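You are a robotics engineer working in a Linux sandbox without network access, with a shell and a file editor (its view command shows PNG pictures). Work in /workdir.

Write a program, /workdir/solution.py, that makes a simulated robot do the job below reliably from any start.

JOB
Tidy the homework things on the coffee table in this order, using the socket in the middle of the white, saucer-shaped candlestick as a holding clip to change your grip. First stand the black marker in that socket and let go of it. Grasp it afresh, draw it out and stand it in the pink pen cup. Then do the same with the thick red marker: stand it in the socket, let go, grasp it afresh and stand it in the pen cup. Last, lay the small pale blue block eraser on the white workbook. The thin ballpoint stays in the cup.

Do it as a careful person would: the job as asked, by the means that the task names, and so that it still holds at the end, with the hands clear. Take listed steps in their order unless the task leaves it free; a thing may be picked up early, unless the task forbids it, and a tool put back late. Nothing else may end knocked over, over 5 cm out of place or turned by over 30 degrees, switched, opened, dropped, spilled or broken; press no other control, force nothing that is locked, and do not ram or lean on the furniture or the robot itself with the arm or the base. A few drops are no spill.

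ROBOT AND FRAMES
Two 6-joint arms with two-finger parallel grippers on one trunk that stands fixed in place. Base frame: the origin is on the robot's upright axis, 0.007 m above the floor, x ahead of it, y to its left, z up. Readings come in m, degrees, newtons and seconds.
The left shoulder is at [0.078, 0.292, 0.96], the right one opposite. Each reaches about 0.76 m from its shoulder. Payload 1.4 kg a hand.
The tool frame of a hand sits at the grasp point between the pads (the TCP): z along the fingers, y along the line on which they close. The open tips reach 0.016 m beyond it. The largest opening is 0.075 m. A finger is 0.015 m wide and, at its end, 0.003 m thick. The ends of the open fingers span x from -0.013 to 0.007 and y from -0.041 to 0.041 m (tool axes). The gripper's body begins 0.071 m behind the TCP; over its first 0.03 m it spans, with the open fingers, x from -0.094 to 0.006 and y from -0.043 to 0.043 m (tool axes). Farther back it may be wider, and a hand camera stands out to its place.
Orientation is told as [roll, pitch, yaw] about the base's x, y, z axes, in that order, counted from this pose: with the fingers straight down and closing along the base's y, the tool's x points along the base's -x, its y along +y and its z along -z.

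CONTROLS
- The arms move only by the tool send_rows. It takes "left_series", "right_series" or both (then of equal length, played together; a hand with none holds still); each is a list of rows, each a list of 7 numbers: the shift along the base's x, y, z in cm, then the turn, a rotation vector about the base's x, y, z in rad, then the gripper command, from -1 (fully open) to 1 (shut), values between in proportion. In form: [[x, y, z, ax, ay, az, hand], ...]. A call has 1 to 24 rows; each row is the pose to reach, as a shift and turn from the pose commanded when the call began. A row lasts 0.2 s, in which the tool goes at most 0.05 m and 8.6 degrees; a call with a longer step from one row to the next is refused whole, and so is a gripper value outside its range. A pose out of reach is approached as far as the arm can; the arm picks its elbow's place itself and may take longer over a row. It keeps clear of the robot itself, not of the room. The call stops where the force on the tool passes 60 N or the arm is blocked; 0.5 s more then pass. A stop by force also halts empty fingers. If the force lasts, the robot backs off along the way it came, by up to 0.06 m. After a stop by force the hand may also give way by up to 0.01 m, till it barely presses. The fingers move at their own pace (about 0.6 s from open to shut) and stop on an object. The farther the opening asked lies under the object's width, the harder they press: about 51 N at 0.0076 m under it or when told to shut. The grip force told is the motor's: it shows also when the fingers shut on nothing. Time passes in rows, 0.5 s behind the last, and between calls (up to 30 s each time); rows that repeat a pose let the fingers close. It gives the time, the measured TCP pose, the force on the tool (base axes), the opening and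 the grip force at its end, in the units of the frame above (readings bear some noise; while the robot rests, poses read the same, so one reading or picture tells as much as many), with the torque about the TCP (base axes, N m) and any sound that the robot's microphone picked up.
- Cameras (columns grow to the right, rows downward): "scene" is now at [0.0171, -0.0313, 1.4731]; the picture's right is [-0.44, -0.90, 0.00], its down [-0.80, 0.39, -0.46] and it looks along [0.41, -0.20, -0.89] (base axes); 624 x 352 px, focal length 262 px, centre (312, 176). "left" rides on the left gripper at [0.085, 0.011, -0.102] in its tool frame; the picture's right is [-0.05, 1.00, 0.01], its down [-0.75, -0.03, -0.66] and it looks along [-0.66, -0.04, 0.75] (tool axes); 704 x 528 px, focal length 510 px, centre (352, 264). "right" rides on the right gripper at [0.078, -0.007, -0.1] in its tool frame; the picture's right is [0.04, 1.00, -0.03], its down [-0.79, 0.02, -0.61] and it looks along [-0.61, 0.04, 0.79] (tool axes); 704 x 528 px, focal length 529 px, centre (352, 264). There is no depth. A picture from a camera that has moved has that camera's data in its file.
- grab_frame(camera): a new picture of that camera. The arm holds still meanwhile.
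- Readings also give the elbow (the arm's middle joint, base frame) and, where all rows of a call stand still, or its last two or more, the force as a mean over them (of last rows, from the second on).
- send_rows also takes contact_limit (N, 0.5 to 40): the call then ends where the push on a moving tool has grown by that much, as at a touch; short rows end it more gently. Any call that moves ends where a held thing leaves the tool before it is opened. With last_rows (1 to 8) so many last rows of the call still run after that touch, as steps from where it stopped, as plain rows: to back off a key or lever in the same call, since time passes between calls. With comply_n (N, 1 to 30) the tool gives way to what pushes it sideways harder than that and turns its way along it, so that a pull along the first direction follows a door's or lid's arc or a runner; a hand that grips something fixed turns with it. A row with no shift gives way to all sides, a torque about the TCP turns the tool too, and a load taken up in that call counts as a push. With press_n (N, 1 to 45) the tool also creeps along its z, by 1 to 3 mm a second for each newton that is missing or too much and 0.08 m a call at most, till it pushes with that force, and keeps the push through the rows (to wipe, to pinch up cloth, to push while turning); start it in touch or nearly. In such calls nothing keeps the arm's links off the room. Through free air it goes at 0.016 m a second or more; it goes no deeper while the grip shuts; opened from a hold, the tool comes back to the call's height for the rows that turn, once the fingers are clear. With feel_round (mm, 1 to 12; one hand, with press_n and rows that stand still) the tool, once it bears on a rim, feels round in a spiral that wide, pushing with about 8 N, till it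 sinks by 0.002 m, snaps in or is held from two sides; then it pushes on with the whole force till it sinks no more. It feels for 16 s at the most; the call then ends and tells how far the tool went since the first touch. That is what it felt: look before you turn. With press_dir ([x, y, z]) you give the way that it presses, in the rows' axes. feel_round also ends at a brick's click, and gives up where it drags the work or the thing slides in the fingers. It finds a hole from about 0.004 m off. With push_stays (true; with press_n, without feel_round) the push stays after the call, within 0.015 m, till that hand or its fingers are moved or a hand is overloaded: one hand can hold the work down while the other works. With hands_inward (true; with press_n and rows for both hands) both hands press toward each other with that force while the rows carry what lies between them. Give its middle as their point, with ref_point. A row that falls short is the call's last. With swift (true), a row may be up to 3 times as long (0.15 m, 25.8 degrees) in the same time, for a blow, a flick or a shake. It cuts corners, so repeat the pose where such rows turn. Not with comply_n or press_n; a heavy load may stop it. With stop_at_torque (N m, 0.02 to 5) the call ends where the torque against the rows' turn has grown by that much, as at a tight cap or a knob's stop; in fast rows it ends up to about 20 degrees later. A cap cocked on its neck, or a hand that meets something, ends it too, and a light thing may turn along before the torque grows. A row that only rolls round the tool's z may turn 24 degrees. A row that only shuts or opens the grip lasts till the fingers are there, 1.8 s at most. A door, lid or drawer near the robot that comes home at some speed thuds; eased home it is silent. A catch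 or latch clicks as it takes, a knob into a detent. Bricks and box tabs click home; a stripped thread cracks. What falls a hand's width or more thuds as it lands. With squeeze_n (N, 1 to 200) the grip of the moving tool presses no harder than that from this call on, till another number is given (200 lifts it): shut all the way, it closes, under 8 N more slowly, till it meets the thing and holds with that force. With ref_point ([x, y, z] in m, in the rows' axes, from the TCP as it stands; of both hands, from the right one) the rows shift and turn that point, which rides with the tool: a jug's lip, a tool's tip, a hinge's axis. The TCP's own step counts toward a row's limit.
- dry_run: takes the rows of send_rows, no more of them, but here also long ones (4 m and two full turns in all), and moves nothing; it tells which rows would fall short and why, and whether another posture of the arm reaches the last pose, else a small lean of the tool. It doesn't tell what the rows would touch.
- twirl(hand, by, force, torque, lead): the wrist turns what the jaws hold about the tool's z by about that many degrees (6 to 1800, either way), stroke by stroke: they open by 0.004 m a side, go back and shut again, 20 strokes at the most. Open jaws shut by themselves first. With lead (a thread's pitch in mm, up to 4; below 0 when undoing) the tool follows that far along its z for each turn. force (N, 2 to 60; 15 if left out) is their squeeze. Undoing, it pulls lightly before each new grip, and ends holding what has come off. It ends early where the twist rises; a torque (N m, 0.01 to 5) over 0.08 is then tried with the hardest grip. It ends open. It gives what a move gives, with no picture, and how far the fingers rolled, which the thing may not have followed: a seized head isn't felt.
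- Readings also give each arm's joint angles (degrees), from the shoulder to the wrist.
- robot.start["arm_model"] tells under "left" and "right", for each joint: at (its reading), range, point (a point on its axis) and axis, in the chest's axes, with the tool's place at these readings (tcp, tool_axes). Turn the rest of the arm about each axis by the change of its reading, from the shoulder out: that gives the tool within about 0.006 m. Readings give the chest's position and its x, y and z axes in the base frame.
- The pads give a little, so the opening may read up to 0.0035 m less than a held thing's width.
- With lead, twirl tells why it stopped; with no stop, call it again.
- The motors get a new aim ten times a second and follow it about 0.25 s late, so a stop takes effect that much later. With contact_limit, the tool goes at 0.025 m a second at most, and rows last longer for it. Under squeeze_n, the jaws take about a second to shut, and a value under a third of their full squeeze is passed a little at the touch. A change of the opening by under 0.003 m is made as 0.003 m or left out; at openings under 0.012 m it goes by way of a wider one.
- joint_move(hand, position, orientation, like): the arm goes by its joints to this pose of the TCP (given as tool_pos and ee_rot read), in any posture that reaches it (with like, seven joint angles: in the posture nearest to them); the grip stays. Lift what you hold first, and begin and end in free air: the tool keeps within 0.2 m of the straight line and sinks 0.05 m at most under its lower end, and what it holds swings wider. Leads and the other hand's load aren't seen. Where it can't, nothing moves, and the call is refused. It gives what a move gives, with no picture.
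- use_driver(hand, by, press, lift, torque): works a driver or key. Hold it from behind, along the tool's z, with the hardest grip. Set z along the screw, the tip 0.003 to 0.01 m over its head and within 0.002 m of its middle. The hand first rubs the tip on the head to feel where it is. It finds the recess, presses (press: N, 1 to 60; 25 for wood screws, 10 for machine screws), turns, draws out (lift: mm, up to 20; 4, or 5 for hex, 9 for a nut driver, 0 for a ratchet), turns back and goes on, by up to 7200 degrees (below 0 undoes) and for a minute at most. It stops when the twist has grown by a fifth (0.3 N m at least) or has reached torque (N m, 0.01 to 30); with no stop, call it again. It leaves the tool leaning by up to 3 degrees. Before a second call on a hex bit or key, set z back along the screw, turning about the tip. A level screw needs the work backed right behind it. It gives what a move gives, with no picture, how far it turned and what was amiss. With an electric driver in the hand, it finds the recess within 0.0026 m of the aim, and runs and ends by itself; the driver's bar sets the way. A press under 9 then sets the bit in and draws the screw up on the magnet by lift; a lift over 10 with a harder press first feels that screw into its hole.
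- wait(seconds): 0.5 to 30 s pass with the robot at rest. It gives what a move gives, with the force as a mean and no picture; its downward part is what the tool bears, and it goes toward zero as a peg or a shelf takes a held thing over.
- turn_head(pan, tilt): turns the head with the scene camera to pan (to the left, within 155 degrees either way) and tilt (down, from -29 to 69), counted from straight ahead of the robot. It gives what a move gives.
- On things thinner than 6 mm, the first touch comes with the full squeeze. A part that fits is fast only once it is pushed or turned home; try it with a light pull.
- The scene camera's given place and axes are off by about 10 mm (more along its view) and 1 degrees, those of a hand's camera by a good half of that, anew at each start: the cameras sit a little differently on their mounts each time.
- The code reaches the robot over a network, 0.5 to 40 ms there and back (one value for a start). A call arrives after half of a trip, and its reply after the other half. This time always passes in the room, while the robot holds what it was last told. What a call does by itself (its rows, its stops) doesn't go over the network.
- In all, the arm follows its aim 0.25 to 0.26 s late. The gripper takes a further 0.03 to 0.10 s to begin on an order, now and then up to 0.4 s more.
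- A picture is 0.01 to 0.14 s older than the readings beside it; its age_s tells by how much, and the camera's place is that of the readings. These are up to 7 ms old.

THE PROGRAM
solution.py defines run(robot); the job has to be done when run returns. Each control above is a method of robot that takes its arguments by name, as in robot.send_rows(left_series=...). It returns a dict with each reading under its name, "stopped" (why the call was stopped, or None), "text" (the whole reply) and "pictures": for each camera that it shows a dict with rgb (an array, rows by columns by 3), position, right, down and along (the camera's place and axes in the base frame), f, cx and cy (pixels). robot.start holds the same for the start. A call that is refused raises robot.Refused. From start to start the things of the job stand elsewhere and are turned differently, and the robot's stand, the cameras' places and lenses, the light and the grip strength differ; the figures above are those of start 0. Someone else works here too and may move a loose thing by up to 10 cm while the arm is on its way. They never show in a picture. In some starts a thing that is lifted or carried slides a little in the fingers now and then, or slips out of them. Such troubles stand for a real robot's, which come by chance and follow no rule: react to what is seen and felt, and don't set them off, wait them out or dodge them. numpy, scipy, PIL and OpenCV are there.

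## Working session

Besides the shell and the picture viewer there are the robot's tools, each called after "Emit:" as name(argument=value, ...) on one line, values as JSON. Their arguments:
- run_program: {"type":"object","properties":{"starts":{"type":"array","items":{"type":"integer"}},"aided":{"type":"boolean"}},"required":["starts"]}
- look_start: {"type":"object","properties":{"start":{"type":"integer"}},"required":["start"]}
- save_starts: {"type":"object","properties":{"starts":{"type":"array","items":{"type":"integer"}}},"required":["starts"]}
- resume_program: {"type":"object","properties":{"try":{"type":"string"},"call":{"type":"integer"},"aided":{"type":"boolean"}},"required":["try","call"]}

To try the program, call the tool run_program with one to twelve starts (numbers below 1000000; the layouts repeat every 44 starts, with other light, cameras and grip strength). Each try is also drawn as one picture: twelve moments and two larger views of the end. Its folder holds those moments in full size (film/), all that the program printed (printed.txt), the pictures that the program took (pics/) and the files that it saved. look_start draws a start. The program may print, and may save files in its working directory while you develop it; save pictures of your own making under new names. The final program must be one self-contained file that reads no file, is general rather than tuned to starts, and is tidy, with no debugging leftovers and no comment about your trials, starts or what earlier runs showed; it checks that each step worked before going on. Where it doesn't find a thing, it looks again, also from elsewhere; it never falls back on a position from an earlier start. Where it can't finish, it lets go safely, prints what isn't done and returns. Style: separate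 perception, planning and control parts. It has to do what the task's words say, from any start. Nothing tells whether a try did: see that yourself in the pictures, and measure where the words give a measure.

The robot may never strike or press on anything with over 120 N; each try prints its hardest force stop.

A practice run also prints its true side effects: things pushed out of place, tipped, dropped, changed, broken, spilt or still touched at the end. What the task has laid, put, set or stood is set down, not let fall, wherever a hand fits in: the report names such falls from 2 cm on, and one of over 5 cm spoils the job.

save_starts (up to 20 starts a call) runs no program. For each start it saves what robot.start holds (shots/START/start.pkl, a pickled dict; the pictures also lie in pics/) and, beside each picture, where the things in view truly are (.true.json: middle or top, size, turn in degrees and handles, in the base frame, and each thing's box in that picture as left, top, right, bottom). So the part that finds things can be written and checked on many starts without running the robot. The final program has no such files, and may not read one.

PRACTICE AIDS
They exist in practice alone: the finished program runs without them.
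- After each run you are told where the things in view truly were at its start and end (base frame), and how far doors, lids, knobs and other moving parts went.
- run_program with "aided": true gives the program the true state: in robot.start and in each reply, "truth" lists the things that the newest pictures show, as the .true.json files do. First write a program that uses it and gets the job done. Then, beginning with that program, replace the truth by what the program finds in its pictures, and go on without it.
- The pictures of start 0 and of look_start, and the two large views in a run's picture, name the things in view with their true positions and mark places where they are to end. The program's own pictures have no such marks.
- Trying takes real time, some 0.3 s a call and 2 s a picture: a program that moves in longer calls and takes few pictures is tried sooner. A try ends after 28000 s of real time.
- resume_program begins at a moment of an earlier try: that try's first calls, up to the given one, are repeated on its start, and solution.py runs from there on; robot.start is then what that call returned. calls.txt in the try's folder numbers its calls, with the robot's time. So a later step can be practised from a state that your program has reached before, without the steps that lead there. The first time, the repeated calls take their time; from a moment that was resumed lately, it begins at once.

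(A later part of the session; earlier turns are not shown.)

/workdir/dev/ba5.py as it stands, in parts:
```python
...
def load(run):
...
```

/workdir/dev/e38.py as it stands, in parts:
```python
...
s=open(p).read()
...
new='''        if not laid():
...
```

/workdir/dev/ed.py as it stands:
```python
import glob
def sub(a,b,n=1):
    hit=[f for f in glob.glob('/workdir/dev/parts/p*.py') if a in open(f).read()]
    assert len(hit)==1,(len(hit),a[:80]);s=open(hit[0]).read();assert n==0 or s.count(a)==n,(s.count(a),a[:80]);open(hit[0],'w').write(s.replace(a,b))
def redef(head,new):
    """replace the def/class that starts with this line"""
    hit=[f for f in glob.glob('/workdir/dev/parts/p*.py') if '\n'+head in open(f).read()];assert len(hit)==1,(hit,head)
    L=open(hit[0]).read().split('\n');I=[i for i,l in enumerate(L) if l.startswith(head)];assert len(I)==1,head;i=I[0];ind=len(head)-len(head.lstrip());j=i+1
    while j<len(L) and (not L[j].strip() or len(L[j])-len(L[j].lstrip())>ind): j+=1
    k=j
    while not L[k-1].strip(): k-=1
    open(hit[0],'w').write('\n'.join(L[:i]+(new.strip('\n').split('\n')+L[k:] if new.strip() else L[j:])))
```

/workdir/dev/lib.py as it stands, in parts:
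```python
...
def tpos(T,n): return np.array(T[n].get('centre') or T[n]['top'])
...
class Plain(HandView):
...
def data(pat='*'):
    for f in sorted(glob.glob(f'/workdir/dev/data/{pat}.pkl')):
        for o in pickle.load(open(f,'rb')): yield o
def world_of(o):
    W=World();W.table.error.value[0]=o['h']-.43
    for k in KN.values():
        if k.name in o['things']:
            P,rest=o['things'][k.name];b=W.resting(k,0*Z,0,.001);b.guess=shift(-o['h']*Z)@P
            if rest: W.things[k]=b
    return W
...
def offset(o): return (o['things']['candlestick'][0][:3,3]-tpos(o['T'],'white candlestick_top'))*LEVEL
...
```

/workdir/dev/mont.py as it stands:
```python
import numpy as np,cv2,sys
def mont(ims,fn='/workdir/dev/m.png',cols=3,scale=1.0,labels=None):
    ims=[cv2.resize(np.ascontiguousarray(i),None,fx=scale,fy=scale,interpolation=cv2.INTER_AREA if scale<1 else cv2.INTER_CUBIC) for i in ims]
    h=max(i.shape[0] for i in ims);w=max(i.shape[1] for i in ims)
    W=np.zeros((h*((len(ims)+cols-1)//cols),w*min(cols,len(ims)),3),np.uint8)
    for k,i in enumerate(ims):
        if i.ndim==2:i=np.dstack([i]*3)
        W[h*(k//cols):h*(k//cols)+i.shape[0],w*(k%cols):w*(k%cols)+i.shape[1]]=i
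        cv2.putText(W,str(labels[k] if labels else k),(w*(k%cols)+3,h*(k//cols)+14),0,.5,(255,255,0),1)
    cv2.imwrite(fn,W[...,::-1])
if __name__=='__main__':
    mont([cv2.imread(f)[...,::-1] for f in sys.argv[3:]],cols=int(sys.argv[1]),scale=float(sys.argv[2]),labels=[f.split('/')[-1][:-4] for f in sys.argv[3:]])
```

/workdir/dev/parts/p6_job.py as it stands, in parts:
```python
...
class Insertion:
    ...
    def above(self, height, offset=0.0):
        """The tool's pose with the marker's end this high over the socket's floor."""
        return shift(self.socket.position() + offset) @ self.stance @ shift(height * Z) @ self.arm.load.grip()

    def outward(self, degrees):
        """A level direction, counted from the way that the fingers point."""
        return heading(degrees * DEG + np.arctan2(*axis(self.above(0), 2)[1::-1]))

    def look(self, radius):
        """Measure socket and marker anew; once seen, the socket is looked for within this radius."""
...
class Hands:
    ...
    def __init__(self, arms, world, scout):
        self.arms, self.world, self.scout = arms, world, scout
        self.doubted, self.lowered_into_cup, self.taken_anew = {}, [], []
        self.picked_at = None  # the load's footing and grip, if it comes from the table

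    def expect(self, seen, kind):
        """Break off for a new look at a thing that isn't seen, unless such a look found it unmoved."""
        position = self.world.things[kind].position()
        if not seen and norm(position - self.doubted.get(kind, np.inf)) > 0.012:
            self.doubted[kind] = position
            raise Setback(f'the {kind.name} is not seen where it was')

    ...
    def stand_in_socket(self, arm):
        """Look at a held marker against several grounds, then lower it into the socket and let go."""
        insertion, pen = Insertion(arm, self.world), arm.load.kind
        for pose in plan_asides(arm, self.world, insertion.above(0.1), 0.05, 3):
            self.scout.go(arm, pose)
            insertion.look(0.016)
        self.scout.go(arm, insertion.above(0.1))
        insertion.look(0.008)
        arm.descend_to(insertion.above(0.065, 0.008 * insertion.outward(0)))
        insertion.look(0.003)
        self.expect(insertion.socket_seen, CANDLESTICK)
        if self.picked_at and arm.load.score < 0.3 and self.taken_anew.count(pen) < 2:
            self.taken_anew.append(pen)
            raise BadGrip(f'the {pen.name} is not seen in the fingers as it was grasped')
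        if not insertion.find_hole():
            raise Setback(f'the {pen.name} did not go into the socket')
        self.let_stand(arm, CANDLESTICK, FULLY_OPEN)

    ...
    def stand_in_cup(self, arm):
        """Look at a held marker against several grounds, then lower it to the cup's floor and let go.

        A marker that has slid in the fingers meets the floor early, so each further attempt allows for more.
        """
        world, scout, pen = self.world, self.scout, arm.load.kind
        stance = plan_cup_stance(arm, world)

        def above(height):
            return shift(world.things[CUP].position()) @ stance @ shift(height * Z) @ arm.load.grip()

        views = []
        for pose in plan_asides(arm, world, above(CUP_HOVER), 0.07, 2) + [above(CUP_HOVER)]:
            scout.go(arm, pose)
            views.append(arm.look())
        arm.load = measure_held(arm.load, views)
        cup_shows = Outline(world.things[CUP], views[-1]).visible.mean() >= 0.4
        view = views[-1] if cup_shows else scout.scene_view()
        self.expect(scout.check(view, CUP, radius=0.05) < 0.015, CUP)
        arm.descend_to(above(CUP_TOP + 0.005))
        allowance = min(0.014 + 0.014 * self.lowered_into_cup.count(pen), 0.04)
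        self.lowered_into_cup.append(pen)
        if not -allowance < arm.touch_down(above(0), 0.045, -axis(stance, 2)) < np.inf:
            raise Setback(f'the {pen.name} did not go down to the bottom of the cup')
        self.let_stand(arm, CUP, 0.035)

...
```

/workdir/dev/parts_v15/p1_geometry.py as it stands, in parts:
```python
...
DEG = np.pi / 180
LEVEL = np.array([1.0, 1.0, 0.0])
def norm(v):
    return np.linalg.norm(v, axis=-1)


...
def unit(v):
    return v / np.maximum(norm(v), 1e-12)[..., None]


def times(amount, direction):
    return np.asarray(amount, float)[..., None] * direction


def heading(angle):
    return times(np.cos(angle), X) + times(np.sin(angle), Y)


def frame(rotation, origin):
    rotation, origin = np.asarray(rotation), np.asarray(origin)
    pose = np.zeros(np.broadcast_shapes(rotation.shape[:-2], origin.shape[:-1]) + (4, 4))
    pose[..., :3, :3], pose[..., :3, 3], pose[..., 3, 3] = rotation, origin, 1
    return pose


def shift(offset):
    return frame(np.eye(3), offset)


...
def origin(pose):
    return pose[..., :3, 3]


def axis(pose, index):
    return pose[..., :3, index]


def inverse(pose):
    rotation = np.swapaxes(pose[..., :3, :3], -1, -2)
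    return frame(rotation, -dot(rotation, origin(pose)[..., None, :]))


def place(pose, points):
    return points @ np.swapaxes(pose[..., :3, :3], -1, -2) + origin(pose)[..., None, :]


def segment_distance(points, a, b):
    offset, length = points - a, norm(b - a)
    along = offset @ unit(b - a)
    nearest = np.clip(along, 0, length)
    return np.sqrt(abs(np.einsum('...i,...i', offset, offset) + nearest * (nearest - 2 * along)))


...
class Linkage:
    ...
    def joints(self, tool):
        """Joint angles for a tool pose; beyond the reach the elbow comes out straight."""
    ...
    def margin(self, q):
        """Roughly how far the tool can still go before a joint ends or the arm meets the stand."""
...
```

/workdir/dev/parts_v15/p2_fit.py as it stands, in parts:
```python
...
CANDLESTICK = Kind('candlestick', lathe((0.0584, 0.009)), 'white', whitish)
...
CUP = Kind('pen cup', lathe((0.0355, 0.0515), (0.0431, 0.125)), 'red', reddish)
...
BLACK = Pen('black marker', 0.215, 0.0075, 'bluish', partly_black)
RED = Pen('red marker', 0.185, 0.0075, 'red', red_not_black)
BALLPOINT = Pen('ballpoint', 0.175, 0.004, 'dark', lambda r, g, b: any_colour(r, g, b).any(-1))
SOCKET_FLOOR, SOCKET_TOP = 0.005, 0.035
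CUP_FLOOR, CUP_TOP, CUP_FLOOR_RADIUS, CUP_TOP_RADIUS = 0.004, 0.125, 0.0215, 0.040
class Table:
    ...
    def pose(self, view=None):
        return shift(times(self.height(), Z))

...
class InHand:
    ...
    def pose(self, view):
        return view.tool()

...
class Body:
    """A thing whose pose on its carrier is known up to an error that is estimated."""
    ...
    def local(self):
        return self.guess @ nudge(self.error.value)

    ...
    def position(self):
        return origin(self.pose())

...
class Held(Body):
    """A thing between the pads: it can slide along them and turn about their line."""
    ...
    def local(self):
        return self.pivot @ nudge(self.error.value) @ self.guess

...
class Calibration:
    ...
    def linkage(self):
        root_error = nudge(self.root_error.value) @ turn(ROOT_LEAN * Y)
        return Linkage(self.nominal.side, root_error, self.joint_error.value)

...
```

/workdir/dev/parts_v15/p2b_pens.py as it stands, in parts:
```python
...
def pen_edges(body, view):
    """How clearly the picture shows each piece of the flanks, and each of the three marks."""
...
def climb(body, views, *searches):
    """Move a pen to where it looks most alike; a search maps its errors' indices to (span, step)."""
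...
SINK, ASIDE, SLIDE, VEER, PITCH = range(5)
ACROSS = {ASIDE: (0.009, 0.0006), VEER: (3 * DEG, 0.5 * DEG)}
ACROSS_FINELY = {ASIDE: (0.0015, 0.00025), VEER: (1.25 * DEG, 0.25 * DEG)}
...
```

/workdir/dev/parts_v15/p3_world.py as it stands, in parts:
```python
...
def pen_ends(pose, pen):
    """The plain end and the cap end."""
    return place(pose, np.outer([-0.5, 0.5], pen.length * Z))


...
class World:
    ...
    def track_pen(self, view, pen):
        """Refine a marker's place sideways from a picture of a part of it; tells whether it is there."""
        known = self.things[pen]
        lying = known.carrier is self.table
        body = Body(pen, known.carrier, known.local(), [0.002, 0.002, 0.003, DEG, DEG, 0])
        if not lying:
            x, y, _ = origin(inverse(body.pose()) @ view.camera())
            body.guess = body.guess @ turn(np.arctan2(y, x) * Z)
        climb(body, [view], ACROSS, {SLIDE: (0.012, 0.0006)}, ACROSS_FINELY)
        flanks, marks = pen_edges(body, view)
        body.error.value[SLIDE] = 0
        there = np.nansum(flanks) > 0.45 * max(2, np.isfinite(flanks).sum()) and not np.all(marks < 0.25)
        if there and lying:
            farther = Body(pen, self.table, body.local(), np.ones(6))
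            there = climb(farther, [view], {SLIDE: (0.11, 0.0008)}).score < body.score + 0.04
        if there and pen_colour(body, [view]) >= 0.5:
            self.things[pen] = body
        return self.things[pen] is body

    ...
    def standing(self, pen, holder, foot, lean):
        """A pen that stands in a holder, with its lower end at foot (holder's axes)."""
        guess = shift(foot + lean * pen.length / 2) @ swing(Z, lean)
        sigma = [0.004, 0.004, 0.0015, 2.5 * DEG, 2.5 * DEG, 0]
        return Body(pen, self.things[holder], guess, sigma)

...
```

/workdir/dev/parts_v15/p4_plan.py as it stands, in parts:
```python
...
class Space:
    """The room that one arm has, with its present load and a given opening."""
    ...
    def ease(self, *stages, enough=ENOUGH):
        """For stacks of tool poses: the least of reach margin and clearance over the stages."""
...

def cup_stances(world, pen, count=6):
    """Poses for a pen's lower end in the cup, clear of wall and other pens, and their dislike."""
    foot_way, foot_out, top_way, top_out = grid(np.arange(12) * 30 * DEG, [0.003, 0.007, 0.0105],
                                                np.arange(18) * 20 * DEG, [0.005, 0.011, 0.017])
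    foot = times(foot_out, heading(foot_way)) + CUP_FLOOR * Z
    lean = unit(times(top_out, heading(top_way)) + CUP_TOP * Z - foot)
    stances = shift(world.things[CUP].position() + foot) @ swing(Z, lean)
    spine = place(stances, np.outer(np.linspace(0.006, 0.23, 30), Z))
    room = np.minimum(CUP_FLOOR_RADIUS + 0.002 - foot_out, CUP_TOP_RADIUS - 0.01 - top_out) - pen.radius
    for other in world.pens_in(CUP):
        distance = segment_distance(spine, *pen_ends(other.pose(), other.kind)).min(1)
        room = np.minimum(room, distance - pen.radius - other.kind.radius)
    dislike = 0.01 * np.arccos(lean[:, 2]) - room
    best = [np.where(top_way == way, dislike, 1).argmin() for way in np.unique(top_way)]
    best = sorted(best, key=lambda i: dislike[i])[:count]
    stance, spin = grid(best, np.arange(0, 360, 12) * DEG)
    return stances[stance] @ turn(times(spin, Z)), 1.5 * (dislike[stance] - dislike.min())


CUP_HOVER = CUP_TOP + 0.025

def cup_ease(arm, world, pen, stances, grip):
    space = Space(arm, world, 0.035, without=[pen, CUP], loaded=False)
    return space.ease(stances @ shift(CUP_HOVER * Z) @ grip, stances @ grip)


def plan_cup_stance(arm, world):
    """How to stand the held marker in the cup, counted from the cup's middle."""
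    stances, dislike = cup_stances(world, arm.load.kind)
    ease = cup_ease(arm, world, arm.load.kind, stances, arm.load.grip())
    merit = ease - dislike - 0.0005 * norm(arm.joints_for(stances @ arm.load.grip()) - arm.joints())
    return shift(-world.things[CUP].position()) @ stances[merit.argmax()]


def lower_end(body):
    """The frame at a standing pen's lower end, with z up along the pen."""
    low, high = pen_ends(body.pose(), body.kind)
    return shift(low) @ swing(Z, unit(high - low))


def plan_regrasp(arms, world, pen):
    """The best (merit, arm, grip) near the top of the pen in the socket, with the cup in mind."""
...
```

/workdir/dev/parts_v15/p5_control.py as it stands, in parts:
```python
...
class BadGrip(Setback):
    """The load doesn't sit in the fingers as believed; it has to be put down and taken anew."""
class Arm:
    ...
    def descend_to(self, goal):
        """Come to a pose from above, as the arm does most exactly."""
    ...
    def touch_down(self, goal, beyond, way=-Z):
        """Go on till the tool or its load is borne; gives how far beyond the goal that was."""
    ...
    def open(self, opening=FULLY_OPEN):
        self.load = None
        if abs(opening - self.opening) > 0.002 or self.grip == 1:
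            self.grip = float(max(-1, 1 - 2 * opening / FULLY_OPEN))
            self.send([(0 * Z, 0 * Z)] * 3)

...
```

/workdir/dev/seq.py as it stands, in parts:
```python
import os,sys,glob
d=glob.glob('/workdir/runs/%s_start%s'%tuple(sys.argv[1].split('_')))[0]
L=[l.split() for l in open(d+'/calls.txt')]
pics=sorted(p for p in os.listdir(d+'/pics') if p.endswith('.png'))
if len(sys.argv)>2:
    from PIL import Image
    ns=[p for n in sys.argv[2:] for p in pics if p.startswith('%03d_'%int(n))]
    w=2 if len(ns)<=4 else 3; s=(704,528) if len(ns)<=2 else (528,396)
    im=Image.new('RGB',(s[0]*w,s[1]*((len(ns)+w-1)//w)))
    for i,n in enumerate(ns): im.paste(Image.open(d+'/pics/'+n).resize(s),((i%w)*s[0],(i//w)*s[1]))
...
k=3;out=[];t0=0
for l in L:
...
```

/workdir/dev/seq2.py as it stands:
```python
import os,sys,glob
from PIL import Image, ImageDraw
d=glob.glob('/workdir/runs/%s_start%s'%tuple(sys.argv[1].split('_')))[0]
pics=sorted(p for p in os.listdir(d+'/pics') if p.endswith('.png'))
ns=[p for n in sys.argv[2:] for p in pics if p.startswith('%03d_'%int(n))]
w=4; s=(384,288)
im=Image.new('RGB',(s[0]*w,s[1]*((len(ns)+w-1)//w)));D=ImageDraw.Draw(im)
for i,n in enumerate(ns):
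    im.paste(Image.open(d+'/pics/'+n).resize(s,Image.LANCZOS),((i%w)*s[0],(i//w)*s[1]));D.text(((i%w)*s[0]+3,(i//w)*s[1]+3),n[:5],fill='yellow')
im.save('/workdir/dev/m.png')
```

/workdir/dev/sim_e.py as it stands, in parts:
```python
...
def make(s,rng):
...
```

View /workdir/dev/m.png

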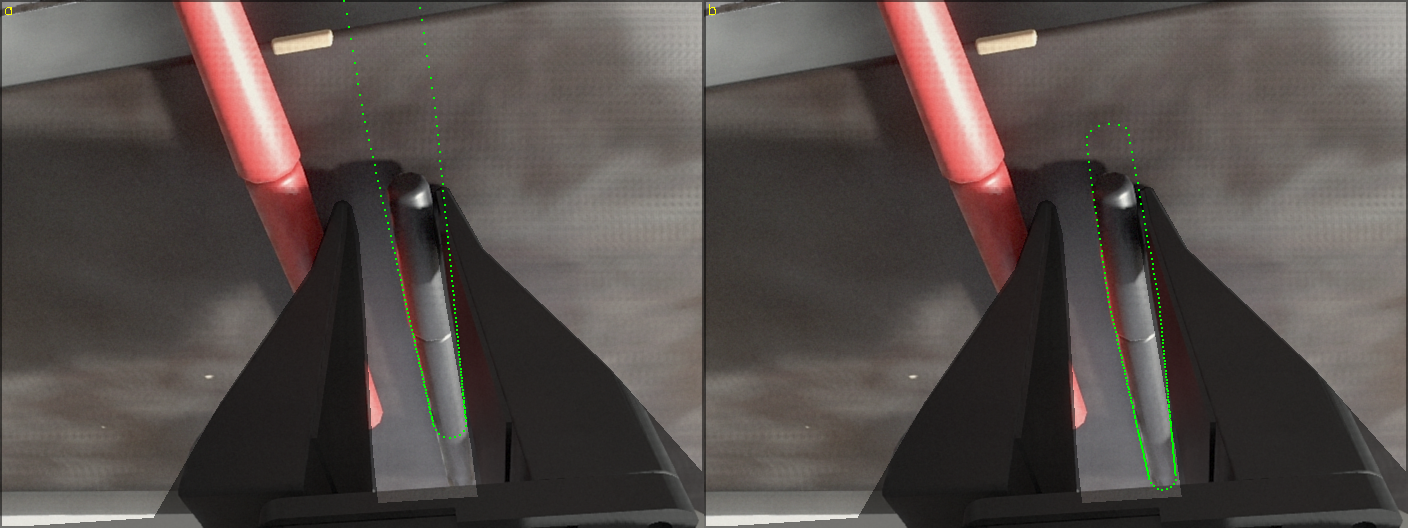

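```bash
cd /workdir/dev && nproc && cat > t_tr2.py <<'EOF'
from lib import *
def track(W,view,pen):
    known=W.things[pen];body=Body(pen,known.carrier,known.local(),[0.002,0.002,0.003,DEG,DEG,0])
    climb(body,[view],ACROSS,{SLIDE:(0.012,0.0006)},ACROSS_FINELY);fl,mk=pen_edges(body,view)
    ok=W.track_pen(view,pen);W.things[pen]=known
    return ok,fl,mk
R=[];part=int(sys.argv[1]);c=0
for o in data('*'):
    if o['load'] or not o['done'] or 'candlestick' not in o['things']: continue
    for n,k in(('black',BLACK),('red',RED)):
        if k.name not in o['things'] or not o['things'][k.name][1] or n not in o['T']: continue
        P=o['things'][k.name][0];d=origin(o['tool'])
        if segment_distance((d*LEVEL)[None],*(pen_ends(P,k)*LEVEL))[0]>.014 or not -.02<d[2]-P[2,3]<.085: continue
        c+=1
        if c%2!=part or not os.path.exists(o['file']): continue
        err=origin(P)-tpos(o['T'],n)-offset(o);W=world_of(o);v=Plain(o)
        if norm(err*LEVEL)>.012: continue
        g=W.things[k].guess
        for s in(0,-.09,-.07,-.05,-.03,.03,.06,.09):
            W.things[k].guess=g@shift(s*Z);R.append((o['run'],o['i'],n,d[2]-P[2,3]<.03,s,*track(W,v,k)))
pickle.dump(R,open('/tmp/tr%d.pkl'%part,'wb'))
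EOF
(timeout 550 python3 t_tr2.py 0 & timeout 550 python3 t_tr2.py 1; wait); cat > t_tr3.py <<'EOF'
import pickle,numpy as np,warnings;warnings.simplefilter('ignore')
R=sum([pickle.load(open('/tmp/tr%d.pkl'%p,'rb')) for p in(0,1)],[])
def weakest(fl):
    m=fl.reshape(4,2).max(1);return np.nanmin(np.r_[m,1])
for low in(True,False):
  for n in('black','red'):
    for s in(0,-.09,-.07,-.05,-.03,.03,.06,.09):
        A=[r for r in R if r[3]==low and r[2]==n and r[4]==s];P=[r for r in A if r[5]]
        print('low' if low else 'high',n,s,len(A),'pass',len(P),*['%.2f:%d'%(t,sum(weakest(r[6])>t for r in P)) for t in(.15,.2,.25,.3,.4,.5)])
EOF
python3 t_tr3.py
```

```text
2
low black 0 75 pass 70 0.15:70 0.20:70 0.25:70 0.30:70 0.40:66 0.50:55
low black -0.09 75 pass 2 0.15:2 0.20:2 0.25:2 0.30:2 0.40:2 0.50:1
low black -0.07 75 pass 3 0.15:3 0.20:3 0.25:3 0.30:3 0.40:2 0.50:1
low black -0.05 75 pass 4 0.15:4 0.20:4 0.25:4 0.30:3 0.40:2 0.50:1
low black -0.03 75 pass 6 0.15:6 0.20:6 0.25:6 0.30:6 0.40:6 0.50:4
low black 0.03 75 pass 9 0.15:9 0.20:8 0.25:8 0.30:8 0.40:7 0.50:5
low black 0.06 75 pass 9 0.15:9 0.20:9 0.25:9 0.30:9 0.40:7 0.50:3
low black 0.09 75 pass 10 0.15:10 0.20:10 0.25:10 0.30:10 0.40:10 0.50:9
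low red 0 51 pass 51 0.15:51 0.20:51 0.25:51 0.30:51 0.40:51 0.50:51
low red -0.09 51 pass 1 0.15:1 0.20:1 0.25:1 0.30:1 0.40:0 0.50:0
low red -0.07 51 pass 4 0.15:1 0.20:1 0.25:1 0.30:1 0.40:0 0.50:0
low red -0.05 51 pass 4 0.15:2 0.20:2 0.25:1 0.30:1 0.40:0 0.50:0
low red -0.03 51 pass 3 0.15:3 0.20:3 0.25:3 0.30:3 0.40:2 0.50:2
low red 0.03 51 pass 0 0.15:0 0.20:0 0.25:0 0.30:0 0.40:0 0.50:0
low red 0.06 51 pass 0 0.15:0 0.20:0 0.25:0 0.30:0 0.40:0 0.50:0
low red 0.09 51 pass 0 0.15:0 0.20:0 0.25:0 0.30:0 0.40:0 0.50:0
high black 0 226 pass 222 0.15:222 0.20:222 0.25:222 0.30:222 0.40:216 0.50:208
high black -0.09 226 pass 4 0.15:4 0.20:4 0.25:4 0.30:4 0.40:4 0.50:4
high black -0.07 226 pass 5 0.15:4 0.20:4 0.25:4 0.30:4 0.40:4 0.50:3
high black -0.05 226 pass 4 0.15:4 0.20:4 0.25:4 0.30:4 0.40:4 0.50:4
high black -0.03 226 pass 8 0.15:8 0.20:8 0.25:8 0.30:8 0.40:7 0.50:5
high black 0.03 226 pass 30 0.15:30 0.20:30 0.25:30 0.30:29 0.40:27 0.50:24
high black 0.06 226 pass 11 0.15:11 0.20:11 0.25:11 0.30:11 0.40:11 0.50:11
high black 0.09 226 pass 3 0.15:3 0.20:3 0.25:3 0.30:3 0.40:3 0.50:2
high red 0 194 pass 190 0.15:190 0.20:190 0.25:190 0.30:190 0.40:190 0.50:190
high red -0.09 194 pass 1 0.15:1 0.20:1 0.25:1 0.30:1 0.40:1 0.50:1
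high red -0.07 194 pass 2 0.15:2 0.20:2 0.25:2 0.30:2 0.40:2 0.50:0
high red -0.05 194 pass 5 0.15:5 0.20:5 0.25:5 0.30:4 0.40:4 0.50:4
high red -0.03 194 pass 4 0.15:4 0.20:4 0.25:3 0.30:3 0.40:3 0.50:3
high red 0.03 194 pass 7 0.15:7 0.20:7 0.25:7 0.30:6 0.40:5 0.50:5
high red 0.06 194 pass 3 0.15:3 0.20:3 0.25:3 0.30:2 0.40:1 0.50:1
high red 0.09 194 pass 0 0.15:0 0.20:0 0.25:0 0.30:0 0.40:0 0.50:0
```

```bash
cd /workdir/dev && python3 seq.py 069_6498 | tail -c 760; python3 seq.py 066_6488 | tail -c 640
```

```text
_l]2[230 266_l]4[232 268_l]72[235 271_l]23[238 275_l]5[240 277_l]5[242 279_l]3[244 281_l]4[246 283_l]3[248 285_l]4[250 288_l]5[252 290_l]12114141126.[265 304_l]2[267 306_l]3[269 308_l]211...34[278 318_l]3[280 320_l]5[282 322_l]4[284 324_l]6[286 326_l]2[288 328_l]3[290 330_l]311....32[300 341_l]4[302 343_l]4[304 345_l]4[306 347_l]2[308 349_l]2[310 351_l]311............461[329 371_l]3[331 373_l]63[334 377_l]6[336 379_l]2[338 381_l]2[340 383_l]311....................12213[369 413_l]3[371 415_l]6[373 417_l]4[375 419_l]7[377 422_l]21111...312511.........2215[405 451_l]62[408 454_l]3[410 456_l]6452[415 462_r]4[417 464_r]2[419 466_r]65.[423 470_r]3[425 472_r]3[427 474_r]8.[430 477_r]21111...3123[443 491_s]21.......22261[458 506_r]4[460 508_r]5.1[464 512_s]
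19_l]31[190 222_l]41[193 225_l]51..1.1.1.....121[211 244_l]111.....221[223 257_l]111....211[234 269_l]11......1.....2222[253 289_l]6[255 291_l]63[258 294_l]2[260 296_l]3[262 299_l]85[265 302_l]2221311112652[279 317_l]4[281 320_l]3[283 322_l][284 323_s]111..............44[304 344_l]2[306 346_l]3[308 348_l]4[310 350_l]2[312 352_l]3[314 354_l][315 355_s]211................12223[340 381_l]3[342 383_l]6[344 385_l]925[348 389_r]553[352 394_l]82[355 397_l]21111...312511........222624[384 428_r]4[386 430_r]63[389 433_r]4[391 435_r]4[393 437_r]3[395 439_r]3[397 441_r]21111...3123[410 455_s]21........2224[425 470_r]3[427 472_r]521[431 476_s]
```

```bash
cd /workdir/dev && python3 seq2.py 069_6498 288 290 308 318 330 351 383 413 && mv m.png m1.png && python3 seq2.py 066_6488 299 302 322 344 && python3 -c "
from PIL import Image
a,b=Image.open('m1.png'),Image.open('m.png');c=Image.new('RGB',(a.width,a.height+b.height));c.paste(a,(0,0));c.paste(b,(0,a.height));c.save('m.png')"
```

```text
(no output)
```

View /workdir/dev/m.png

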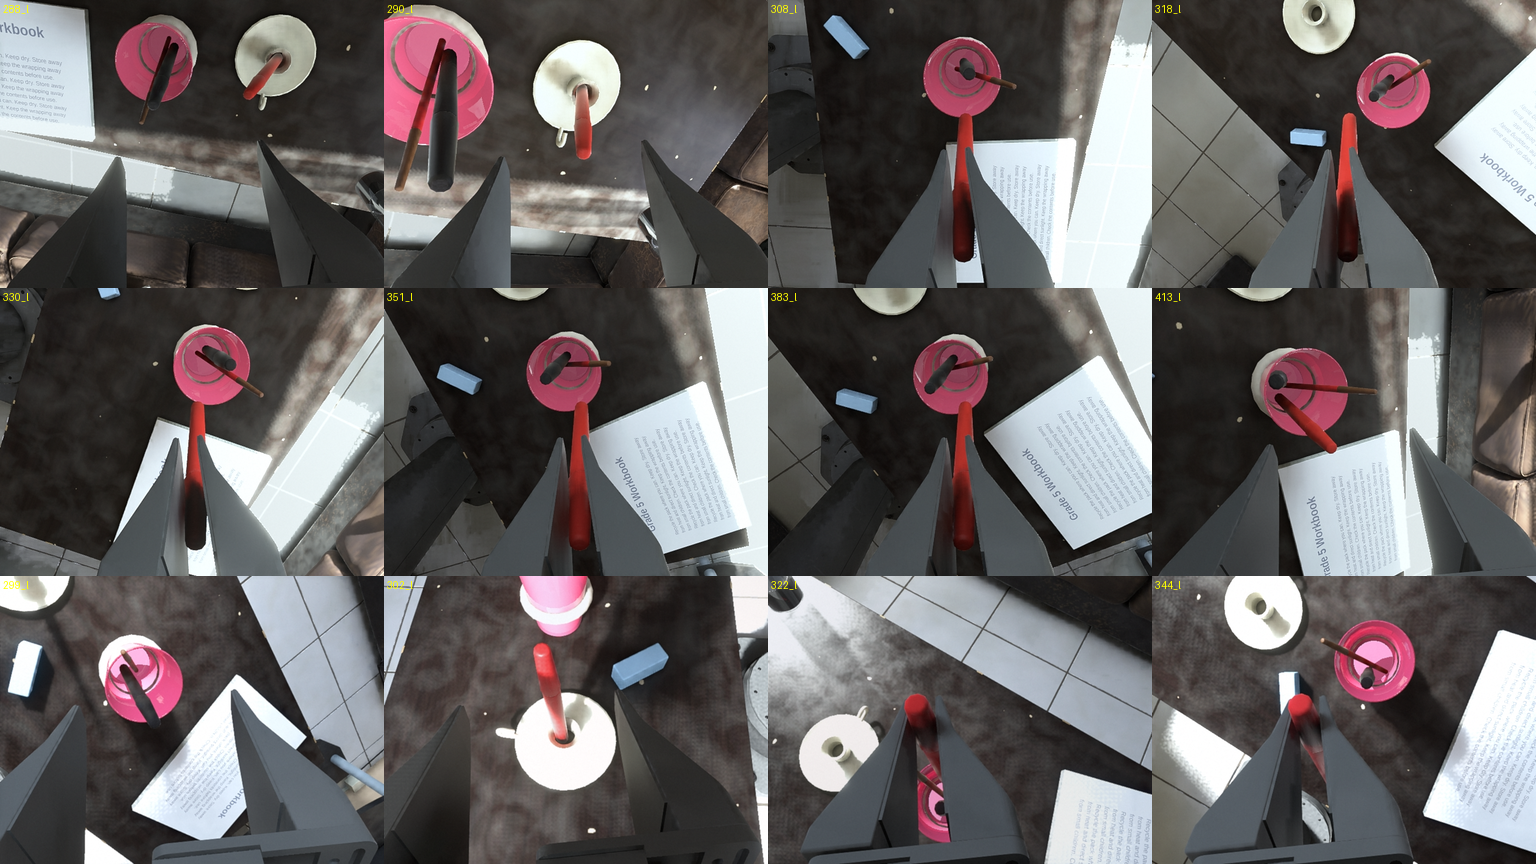

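```bash
cd /workdir/dev && for s in 6505 6478 6498 6502; do grep -B3 "touch_down(.* 0.0450" /workdir/runs/071_start$s/trace.txt | grep "measure_held\|touch_down" | tail -2 | cut -c1-130; done; i=$(grep "touch_down(.* 0.0450" /workdir/runs/071_start6505/trace.txt | tail -1 | awk '{print $1}'); python3 t_cup.py 071_6505 left $i $((i+24)) | awk 'NR%2==1';  i=$(grep "touch_down(.* 0.0450" /workdir/runs/071_start6478/trace.txt | tail -1 | awk '{print $1}'); python3 t_cup.py 071_6478 left $i $((i+24)) | awk 'NR%2==1'; grep -h "plan_regrasp(red" /workdir/runs/071*/trace.txt
```

```text
240    measure_held(red marker:0.00) -> red marker:0.45 well 0 end 0.00 slant -55->-55 slide -1
243    touch_down(left 0.0450 [ 0.05 -0.09 -0.99]) -> -0.0002
403    measure_held(red marker:0.00) -> red marker:0.47 well 1 end 0.00 slant -55->-55 slide 3
406    touch_down(right 0.0450 [ 0.02  0.06 -1.  ]) -> 0.0006
247    measure_held(red marker:0.00) -> red marker:0.64 well 1 end 0.70 slant 10->10 slide 0
249    touch_down(left 0.0450 [-0.02 -0.05 -1.  ]) -> -0.0041
315    measure_held(red marker:0.00) -> red marker:0.62 well 1 end 0.74 slant 9->9 slide 1
317    touch_down(left 0.0450 [-0.02 -0.05 -1.  ]) -> 0.0000
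243 send [ -7.  38. 291.] [-3.  2.  2.] 12.8 red[ -2.  27. 225.] bla[ -6.   6. 111.]
245 send [ -7.  37. 278.] [-4.  2.  3.] 12.8 red[ -2.  27. 212.] bla[ -6.   6. 111.]
247 send [ -6.  36. 261.] [-4.  2.  3.] 12.8 red[ -1.  26. 194.] bla[ -6.   6. 111.]
249 send [ -5.  35. 243.] [-5.  3.  3.] 12.8 red[  0.  25. 176.] bla[ -6.   6. 111.]
251 send [ -3.  32. 226.] [-5.  3.  3.] 12.8 red[  2.  21. 159.] bla[ -6.   6. 111.]
253 send [ -2.  30. 208.] [-4.  2.  4.] 12.8 red[  3.  20. 141.] bla[ -6.   6. 111.]
255 send [ -0.  28. 190.] [-8.  3.  6.] 12.8 red[  5.  18. 124.] bla[ -7.   5. 111.]
257 send [ -0.  27. 176.] [-6.  1.  4.] 12.8 red[  5.  16. 109.] bla[ -7.   4. 111.]
259 send [  0.  27. 169.] [-2.  0.  3.] 12.8 red[  5.  16. 103.] bla[ -7.   4. 111.]
261 send [  1.  27. 163.] [-4.  2.  3.] 12.8 red[ 6. 16. 97.] bla[ -7.   3. 111.]
263 send [  1.  26. 163.] [-5.  3.  6.] 12.8 red[ 8. 15. 97.] bla[ -7.   3. 111.]
265 send [-15.  71. 205.] [ 3. -1. -4.] 34.9 red[-15.  14.  94.] bla[-28.   0. 109.]
267 send [-68.  48. 351.] [-4.  4.  0.] 74.9 red[-15.  14.  94.] bla[-28.   0. 109.]
406 send [-318.  627.  373.] [ 3.  2. -0.] 74.7 red[ -4. -23. 230.] bla[-20.  20. 111.] bal[-17. -10.  87.]
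408 send [-318.  627.  373.] [ 3.  2. -1.] 74.7 red[ -4. -24. 218.] bla[-20.  20. 111.] bal[-17. -10.  87.]
410 send [-318.  627.  373.] [ 2.  2. -1.] 74.7 red[ -3. -24. 200.] bla[-20.  20. 111.] bal[-17. -10.  87.]
412 send [-318.  627.  373.] [ 2.  2. -1.] 74.7 red[ -3. -24. 184.] bla[-20.  20. 111.] bal[-17. -10.  87.]
414 send [-318.  627.  373.] [ 2.  2. -1.] 74.7 red[ -2. -22. 165.] bla[-20.  20. 111.] bal[-17. -10.  87.]
416 send [-318.  627.  373.] [ 2.  2. -2.] 74.7 red[ -3. -20. 147.] bla[-20.  20. 111.] bal[-17. -10.  87.]
418 send [-318.  627.  373.] [ 3.  2. -1.] 74.7 red[ -1. -17. 128.] bla[-20.  20. 111.] bal[-18.  -7.  87.]
420 send [-318.  627.  373.] [ 3.  2. -2.] 74.7 red[ -1. -16. 114.] bla[-20.  20. 111.] bal[-18.  -7.  87.]
422 send [-318.  627.  373.] [ 3.  2. -2.] 74.7 red[  0. -16. 107.] bla[-20.  20. 111.] bal[-18.  -7.  87.]
424 send [-318.  627.  373.] [ 2.  2. -0.] 74.7 red[ -1. -16. 101.] bla[-20.  20. 111.] bal[-18.  -7.  87.]
426 send [-318.  627.  373.] [ 3.  2. -1.] 74.7 red[  1. -15.  97.] bla[-20.  21. 111.] bal[-18.  -7.  87.]
428 send [-318.  627.  373.] [ 3.  2. -1.] 74.7 red[  4. -12.  97.] bla[-20.  21. 111.] bal[-18.  -7.  87.]
430 send [-318.  627.  373.] [ 2.  2. -1.] 74.7 red[  4. -12.  97.] bla[-20.  21. 111.] bal[-18.  -7.  87.]
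382   plan_regrasp(red marker) -> 0.0049 right
217   plan_regrasp(red marker) -> 0.0119 left
229   plan_regrasp(red marker) -> 0.0119 left
297   plan_regrasp(red marker) -> 0.0119 left
221   plan_regrasp(red marker) -> 0.0041 left
```

```bash
cd /workdir/dev && cat > e39.py <<'EOF'
from ed import *
redef('def cup_ease(','''
def cup_ease(arm, world, pen, stances, grip):
    """The fingers come down shut and then open, so no other pen may be beside them or between them."""
    shut, opened = (Space(arm, world, opening, without=[pen, CUP], loaded=False) for opening in (0, 0.035))
    over, among, down = (stances @ shift(height * Z) @ grip for height in (CUP_HOVER, 0.03, 0))
    return np.minimum(shut.ease(among, down), opened.ease(over, down))
''')
sub('''            there = climb(farther, [view], {SLIDE: (0.11, 0.0008)}).score < body.score + 0.04
''','''            piece_missing = np.any(flanks.reshape(-1, 2).max(1) < 0.3)
            there = not piece_missing and climb(farther, [view], {SLIDE: (0.11, 0.0008)}).score < body.score + 0.04
''')
sub('''        insertion.look(0.008)
        arm.descend_to(insertion.above(0.065, 0.008 * insertion.outward(0)))
        insertion.look(0.003)
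        self.expect(insertion.socket_seen, CANDLESTICK)
        if self.picked_at and arm.load.score < 0.3 and self.taken_anew.count(pen) < 2:
            self.taken_anew.append(pen)
            raise BadGrip(f'the {pen.name} is not seen in the fingers as it was grasped')
''','''        insertion.look(0.008)
        if self.picked_at and arm.load.score < 0.3 and self.taken_anew.count(pen) < 2:
            self.taken_anew.append(pen)
            raise BadGrip(f'the {pen.name} is not seen in the fingers as it was grasped')
        arm.descend_to(insertion.above(0.065, 0.008 * insertion.outward(0)))
        insertion.look(0.003)
        self.expect(insertion.socket_seen, CANDLESTICK)
''')
sub('''        A marker that has slid in the fingers meets the floor early, so each further attempt allows for more.
''','''        A marker that has slid in the fingers meets the floor early, by up to the length of its cap above them.
''')
sub('''        allowance = min(0.014 + 0.014 * self.lowered_into_cup.count(pen), 0.04)
        self.lowered_into_cup.append(pen)
        if not -allowance < arm.touch_down(''','''        if not -0.035 < arm.touch_down(''')
sub("self.doubted, self.lowered_into_cup, self.taken_anew = {}, [], []","self.doubted, self.taken_anew = {}, []")
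EOF
python3 e39.py; cat sim_all.py | cut -c1-240; head -20 sim_r.py | cut -c1-240
```

```text
from sim_r import *
from multiprocessing import Pool
def at(arm,pose): arm.told_joints=arm.readings_for(arm.joints_for(pose))
def one(s):
    global RANDOM
    out=[]
    try: J,T=make(s%44,np.random.default_rng(s))
    except KeyError: return out
    W=J.world;zt=W.table.height()
    import sim_e
    def go(tag,arm,pose=None,q=None):
        st=sim_e.RANDOM.bit_generator.state
        q=arm.joints_for(pose) if q is None else q
        out.append((tag,s,judge(J,arm,q)));arm.told_joints=arm.readings_for(q);sim_e.RANDOM.bit_generator.state=st
    def park():
        for a in J.arms.values():
            a.load=None;a.opening=.075
            if norm(a.joints()-parked(a.side))>.3: go('park',a,q=parked(a.side))
    sim_e.RANDOM.bit_generator.state=np.random.default_rng(s).bit_generator.state
    red=W.things.pop(RED);t=T['red'];W.put(RED,shift(np.r_[t['centre'][:2],zt])@turn((t['yaw']+90)*DEG*Z))
    for flip in(0,1):
        merit,arm,grip=plan_pick(J.arms,W,RED,grips_for_socket(J.arms,W,RED))
        if merit>0: break
        W.things[RED]=reverse(W.things[RED])
    if merit>0:
        goal=footing(W.things[RED])@grip
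        go('view',arm,q=plan_view(arm,W,outskirts(W.things[RED])));go('topick',arm,shift(.06*Z)@goal)
        held=inverse(goal)@W.things.pop(RED).pose();along=unit(axis(held,2)*[1,0,1])
        arm.load=Held(RED,frame(np.transpose([np.cross(Y,along),Y,along]),origin(held)*[1,0,1]));arm.opening=.014;at(arm,shift(.05*Z)@goal)
        I=Insertion(arm,W)
        for k,p in enumerate(plan_asides(arm,W,I.above(.1),.05,3)+[I.above(.1)]): go('tosocket' if k==0 else 'aside',arm,p)
        arm.load=None;arm.opening=.075;go('view',arm,q=plan_view(arm,W,outskirts(W.things[CUP])))
    park()
    W.things[RED]=W.standing(RED,CANDLESTICK,SOCKET_FLOOR*Z,unit(Z+.25*heading(s)));W.things[RED].score=.6
    merit,arm,grip=plan_regrasp(J.arms,W,RED);foot=lower_end(W.things[RED])
    go('view',arm,q=plan_view(arm,W,outskirts(W.things[CUP])));go('toregrasp',arm,foot@grip@shift(-.06*Z))
    held=inverse(foot@grip)@W.things.pop(RED).pose();along=unit(axis(held,2)*[1,0,1])
    arm.load=Held(RED,frame(np.transpose([np.cross(Y,along),Y,along]),origin(held)*[1,0,1]));arm.opening=.014;at(arm,shift(origin(foot)+.06*Z)@grip)
    hover=shift(W.things[CUP].position())@plan_cup_stance(arm,W)@shift(CUP_HOVER*Z)@arm.load.grip()
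    for k,p in enumerate(plan_asides(arm,W,hover,.07,2)+[hover]): go('tocup' if k==0 else 'cupaside',arm,p)
    W.things[RED]=red;park()
    c=carry(J)
    if c:
        arm,goal=c;L,q=arm.load,arm.joints();arm.load=None;arm.opening=.075;arm.told_joints=arm.readings_for(parked(arm.side))
        go('view',arm,q=plan_view(arm,W,outskirts(W.things[WORKBOOK]),(.22,.54)));go('topick',arm,q=q);arm.load=L;arm.opening=.024
        go('eraser',arm,q=goal)
    return out
if __name__=='__main__':
    with Pool(4) as p: R=sum(p.map(one,range(88),1),[])
    pickle.dump(R,open('routes_%s.pkl'%src,'wb'));print(HEAD)
    for tag in dict.fromkeys(r[0] for r in R):
        A=np.array([r[2] for r in R if r[0]==tag]);print(tag,len(A),'cup<12:',(A[:,2]<12).sum(),'cup<20:',(A[:,2]<20).sum(),'any<10',(A[:,0]<10).sum(),'margin<-2:',(A[:,6]<-2).sum());print(np.quantile(A,[0,.5,1],axis=0).round().astype(int))
from sim_e import *
import pickle,time
def true_space(sp):
    sp=copy.copy(sp);sp.balls=sp.balls.copy()
    if sp.balls.shape[1]==4: sp.balls[:,3]+=ENOUGH*(sp.balls[:,3]<0)
    return sp
def judge(J,arm,goal):
    W=J.world;sp=Space(arm,W,other_stays=True);t=time.time();way,cl=sp.route(arm.joints(),goal);t=time.time()-t
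    q=dense(arm.joints(),way);ts=true_space(sp)
    caps=[(*pen_ends(b.pose(),b.kind),b.kind.radius) for b in W.pens_in(CUP)]+[(*place(W.things[CUP].pose(),np.outer([.03,.1],Z)),.046)]
    g=gap_to(ts,q,caps);c=ts.clearance(q);hand=origin(arm.linkage().tool(q))
    return np.array([c.min(),min(c[0],c[-1]),g.min(),min(g[0],g[-1]),hand[:,2].max()-sp.floor,segment_distance(hand*LEVEL,hand[0]*LEVEL,hand[-1]*LEVEL).max(),arm.linkage().margin(q).min(),norm(np.diff(hand,axis=0)).sum(),t])*1e3
HEAD='least ends cup cup-ends top aside margin length ms'
def carry(J):
    W=J.world
    merit,arm,grip=plan_pick(J.arms,W,ERASER,grips_for_workbook(J.arms,W))
    if merit<0: return None
    goal=footing(W.things[ERASER])@grip;arm.load=Held(ERASER,inverse(goal)@W.things.pop(ERASER).pose());arm.opening=.024
    arm.told_joints=arm.readings_for(arm.joints_for(shift(.05*Z)@goal))
    spots,dislike=workbook_spots(W);_,spot,g2=plan_laying(arm,W,spots,dislike,without=[WORKBOOK])
```

```bash
cd /workdir/dev && sed -n 1,32p sim_e.py | cut -c1-200; cat > sim_cup.py <<'EOF'
from sim_r import *
def one(s):
    rng=np.random.default_rng(s)
    try: J,T=make(s%44,rng)
    except KeyError: return None
    W=J.world;b=W.things[BALLPOINT];ends=pen_ends(b.pose(),BALLPOINT)
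    for _ in range(200):
        a=rng.uniform(0,7);foot=.014*heading(a+np.pi+rng.normal(0,.5))+CUP_FLOOR*Z
        top=(rng.uniform(0,.015) if s%3==0 else .0325)*heading(a)+CUP_TOP*Z
        k=W.standing(BLACK,CUP,foot,unit(top-foot))
        if segment_distance(np.linspace(*pen_ends(k.pose(),BLACK),30),*ends).min()>.009: break
    k.score=.6;W.things[BLACK]=k
    W.things[RED]=W.standing(RED,CANDLESTICK,SOCKET_FLOOR*Z,unit(Z+rng.uniform(.25,.45)*heading(rng.uniform(0,7))));W.things[RED].score=.6
    merit,arm,grip=plan_regrasp(J.arms,W,RED);foot=lower_end(W.things[RED])
    m0=arm.linkage().margin(arm.linkage().joints(foot@grip))
    held=inverse(foot@grip)@W.things.pop(RED).pose();along=unit(axis(held,2)*[1,0,1])
    arm.load=Held(RED,frame(np.transpose([np.cross(Y,along),Y,along]),origin(held)*[1,0,1]));arm.opening=.014
    st=shift(W.things[CUP].position())@plan_cup_stance(arm,W);tools=st@shift(times(np.linspace(0,.07,8),Z))@arm.load.grip()
    # gap between the black marker's axis and the slot between the shut fingers
    slot=np.array([(x,0,z) for z in np.linspace(.015,-.07,18) for x in np.linspace(.006,min(.0,-.016+1.0*(z+.002)),12)])
    gap=segment_distance(place(tools,slot),*pen_ends(k.pose(),BLACK)).min()
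    room=segment_distance(place(st,np.outer(np.linspace(.006,.18,30),Z)),*pen_ends(k.pose(),BLACK)).min()-.015
    m=min(arm.linkage().margin(arm.linkage().joints(st@shift(h*Z)@arm.load.grip())) for h in(0,CUP_HOVER))
    return s,s%3==0,merit*1e3,gap*1e3,room*1e3,min(m,m0)*1e3,np.arctan2(along[0],-along[2])/DEG
if __name__=='__main__':
    A=np.array([r for r in map(one,range(264)) if r]);np.save('/tmp/cup_%s.npy'%src,A)
    for up in(0,1):
        B=A[A[:,1]==up];print(src,'upright' if up else 'leaning',len(B),'gap<8: %d <13: %d <18: %d'%tuple((B[:,3]<t).sum() for t in(8,13,18)),'room<0 %d <-3 %d'%((B[:,4]<0).sum(),(B[:,4]<-3).sum()),'margin<0 %d min %.1f'%((B[:,5]<0).sum(),B[:,5].min()),'merit min %.1f'%B[:,2].min(),'neg slant',(B[:,6]<-5).sum())
EOF
(timeout 560 python3 sim_cup.py parts_v15 & timeout 560 python3 sim_cup.py parts; wait)
```

```text
import sys,glob,numpy as np,truth as tr,types,warnings
src=sys.argv[1] if len(sys.argv)>1 else 'parts'
exec(''.join(open(f).read() for f in sorted(glob.glob(src+'/p*.py'))))
np.set_printoptions(precision=1,suppress=True,linewidth=200)
def make(s,rng):
    robot=types.SimpleNamespace(start=tr.start(s));J=Job(robot);W=J.world;T=tr.truth(s)
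    zt=T['coffee table']['foot_top_z'][1]
    h0=W.table.height();W.table.height=lambda:zt;W.table.pose=lambda *a:shift(zt*Z)
    def put(k,c,yaw=0):
        W.put(k,shift(np.r_[c[:2],zt])@turn(yaw*DEG*Z));W.last_place[k]=W.things[k].position();W.supported.append(W.last_place[k])
    put(CUP,T['pen cup']['centre']);put(CANDLESTICK,T['white candlestick_top']['top'])
    put(ERASER,T['eraser']['centre'],T['eraser']['yaw']+90*(T['eraser']['size'][1]>T['eraser']['size'][0]))
    put(WORKBOOK,T['workbook']['centre'],T['workbook']['yaw']+90*(T['workbook']['size'][1]>T['workbook']['size'][0]))
    for n in('black','red'): W.supported.append(np.array(T[n]['centre']))
    for a in J.arms.values():
        a.calibration.done=True;a.told_joints=a.readings_for(parked(a.side))
    lean_pens(W,rng);return J,T
def lean(W,pen,az):
    foot=-(CUP_FLOOR_RADIUS-pen.radius)*heading(az)+CUP_FLOOR*Z;top=(CUP_TOP_RADIUS-pen.radius)*heading(az)+CUP_TOP*Z
    return W.standing(pen,CUP,foot,unit(top-foot))
def lean_pens(W,rng):
    for pen in(BLACK,RED,BALLPOINT): W.things[pen]=lean(W,pen,rng.uniform(0,6.283))
def gap_to(space,q,caps):
    sp=copy.copy(space);sp.capsules=caps;sp.floor=-5
    return sp.clearance(q)
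def dense(start,way):
    c=np.vstack([start,way]);return np.linspace(c[:-1],c[1:],50,axis=1).reshape(-1,6)
if __name__=='__main__':
  R=[]
  for s in (list(map(int,sys.argv[2:])) or range(44)):
    for seed in range(2 if len(sys.argv)<3 else 6):
        rng=np.random.default_rng(seed+s*10)
parts_v15 leaning 172 gap<8: 1 <13: 1 <18: 3 room<0 5 <-3 0 margin<0 0 min 3.4 merit min -7.2 neg slant 56
parts_v15 upright 86 gap<8: 40 <13: 71 <18: 76 room<0 7 <-3 0 margin<0 0 min 4.9 merit min -1.5 neg slant 23
parts leaning 172 gap<8: 1 <13: 1 <18: 2 room<0 5 <-3 0 margin<0 1 min -1.3 merit min -8.7 neg slant 56
parts upright 86 gap<8: 25 <13: 65 <18: 75 room<0 7 <-3 0 margin<0 0 min 4.2 merit min -5.9 neg slant 25
```

```bash
cd /workdir/dev && python3 - <<'EOF'
s=open('sim_cup.py').read()
s=s.replace("    k.score=.6;","""    if s%3<2:
        S,D=cup_stances(W,BLACK) if W.things.pop(BLACK) and W.things.pop(RED) else 0
        f=origin(S[(D+rng.uniform(0,.003,len(D))).argmin()])-W.things[CUP].position()+rng.normal(0,.003,3)*LEVEL
        f[:2]*=min(1,.014/norm(f[:2]));k=W.standing(BLACK,CUP,f,Z)
    k.score=.6;""").replace("return s,s%3==0","return s,s%3<2").replace("gap<8: %d <13: %d <18: %d'%tuple((B[:,3]<t).sum() for t in(8,13,18))","gap<3: %d <5: %d <7: %d <10: %d <13: %d'%tuple((B[:,3]<t).sum() for t in(3,5,7,10,13))")
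s+="""    B=A[A[:,1]==1]
    print(src,'; '.join('%d: n%d gap %.0f/%.0f'%(sl,len(G),G.min(),np.median(G)) for sl in np.unique(B[:,6].round()) for G in[B[B[:,6].round()==sl,3]]))
"""
open('sim_cup.py','w').write(s)
EOF
(timeout 560 python3 sim_cup.py parts_v15 & timeout 560 python3 sim_cup.py parts; wait)
```

```text
parts_v15 leaning 86 gap<3: 0 <5: 0 <7: 0 <10: 0 <13: 0 room<0 3 <-3 0 margin<0 0 min 4.0 merit min 2.6 neg slant 29
parts_v15 upright 172 gap<3: 8 <5: 8 <7: 8 <10: 10 <13: 12 room<0 3 <-3 0 margin<0 0 min 2.3 merit min -2.1 neg slant 49
parts_v15 -55: n34 gap 0/24; -40: n15 gap 2/23; 0: n24 gap 15/19; 10: n67 gap 10/19; 20: n18 gap 3/21; 32: n1 gap 17/17; 56: n3 gap 16/20; 66: n10 gap 15/25
parts leaning 86 gap<3: 0 <5: 0 <7: 0 <10: 0 <13: 0 room<0 3 <-3 0 margin<0 0 min 4.0 merit min -1.4 neg slant 29
parts upright 172 gap<3: 1 <5: 1 <7: 1 <10: 3 <13: 7 room<0 3 <-3 0 margin<0 0 min 2.6 merit min -10.7 neg slant 49
parts -55: n42 gap 0/24; -40: n7 gap 24/25; 0: n10 gap 19/22; 10: n80 gap 11/19; 20: n18 gap 9/21; 32: n2 gap 17/20; 56: n5 gap 16/27; 66: n8 gap 15/24
```

```bash
cd /workdir/dev && rm -rf parts_t && cp -r parts parts_t && sed -i 's/def cup_stances(world, pen, count=6)/def cup_stances(world, pen, count=12)/' parts_t/p4_plan.py && sed -i 's/range(264)/range(440)/' sim_cup.py && (time timeout 570 python3 sim_cup.py parts_t & time timeout 570 python3 sim_cup.py parts; wait) 2>&1 | grep -v "^$\|user\|sys"
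```

```text
parts leaning 143 gap<3: 0 <5: 0 <7: 0 <10: 0 <13: 0 room<0 4 <-3 0 margin<0 0 min 4.0 merit min -1.4 neg slant 50
parts upright 287 gap<3: 3 <5: 3 <7: 3 <10: 6 <13: 12 room<0 6 <-3 0 margin<0 0 min 2.4 merit min -10.8 neg slant 87
parts -55: n78 gap 0/24; -40: n9 gap 24/25; 0: n15 gap 19/21; 10: n139 gap 9/19; 20: n29 gap 9/21; 32: n3 gap 17/23; 56: n5 gap 16/27; 66: n9 gap 15/25
real	0m48.171s
parts_t leaning 143 gap<3: 0 <5: 0 <7: 0 <10: 0 <13: 0 room<0 6 <-3 1 margin<0 0 min 4.0 merit min -1.4 neg slant 46
parts_t upright 287 gap<3: 0 <5: 1 <7: 2 <10: 7 <13: 17 room<0 11 <-3 5 margin<0 1 min -32.0 merit min -58.3 neg slant 76
parts_t -55: n64 gap 9/23; -40: n12 gap 23/26; 0: n17 gap 14/21; 10: n138 gap 11/19; 20: n41 gap 4/19; 32: n3 gap 13/18; 44: n1 gap 9/9; 56: n7 gap 15/25; 66: n4 gap 17/28
real	1m15.001s
```

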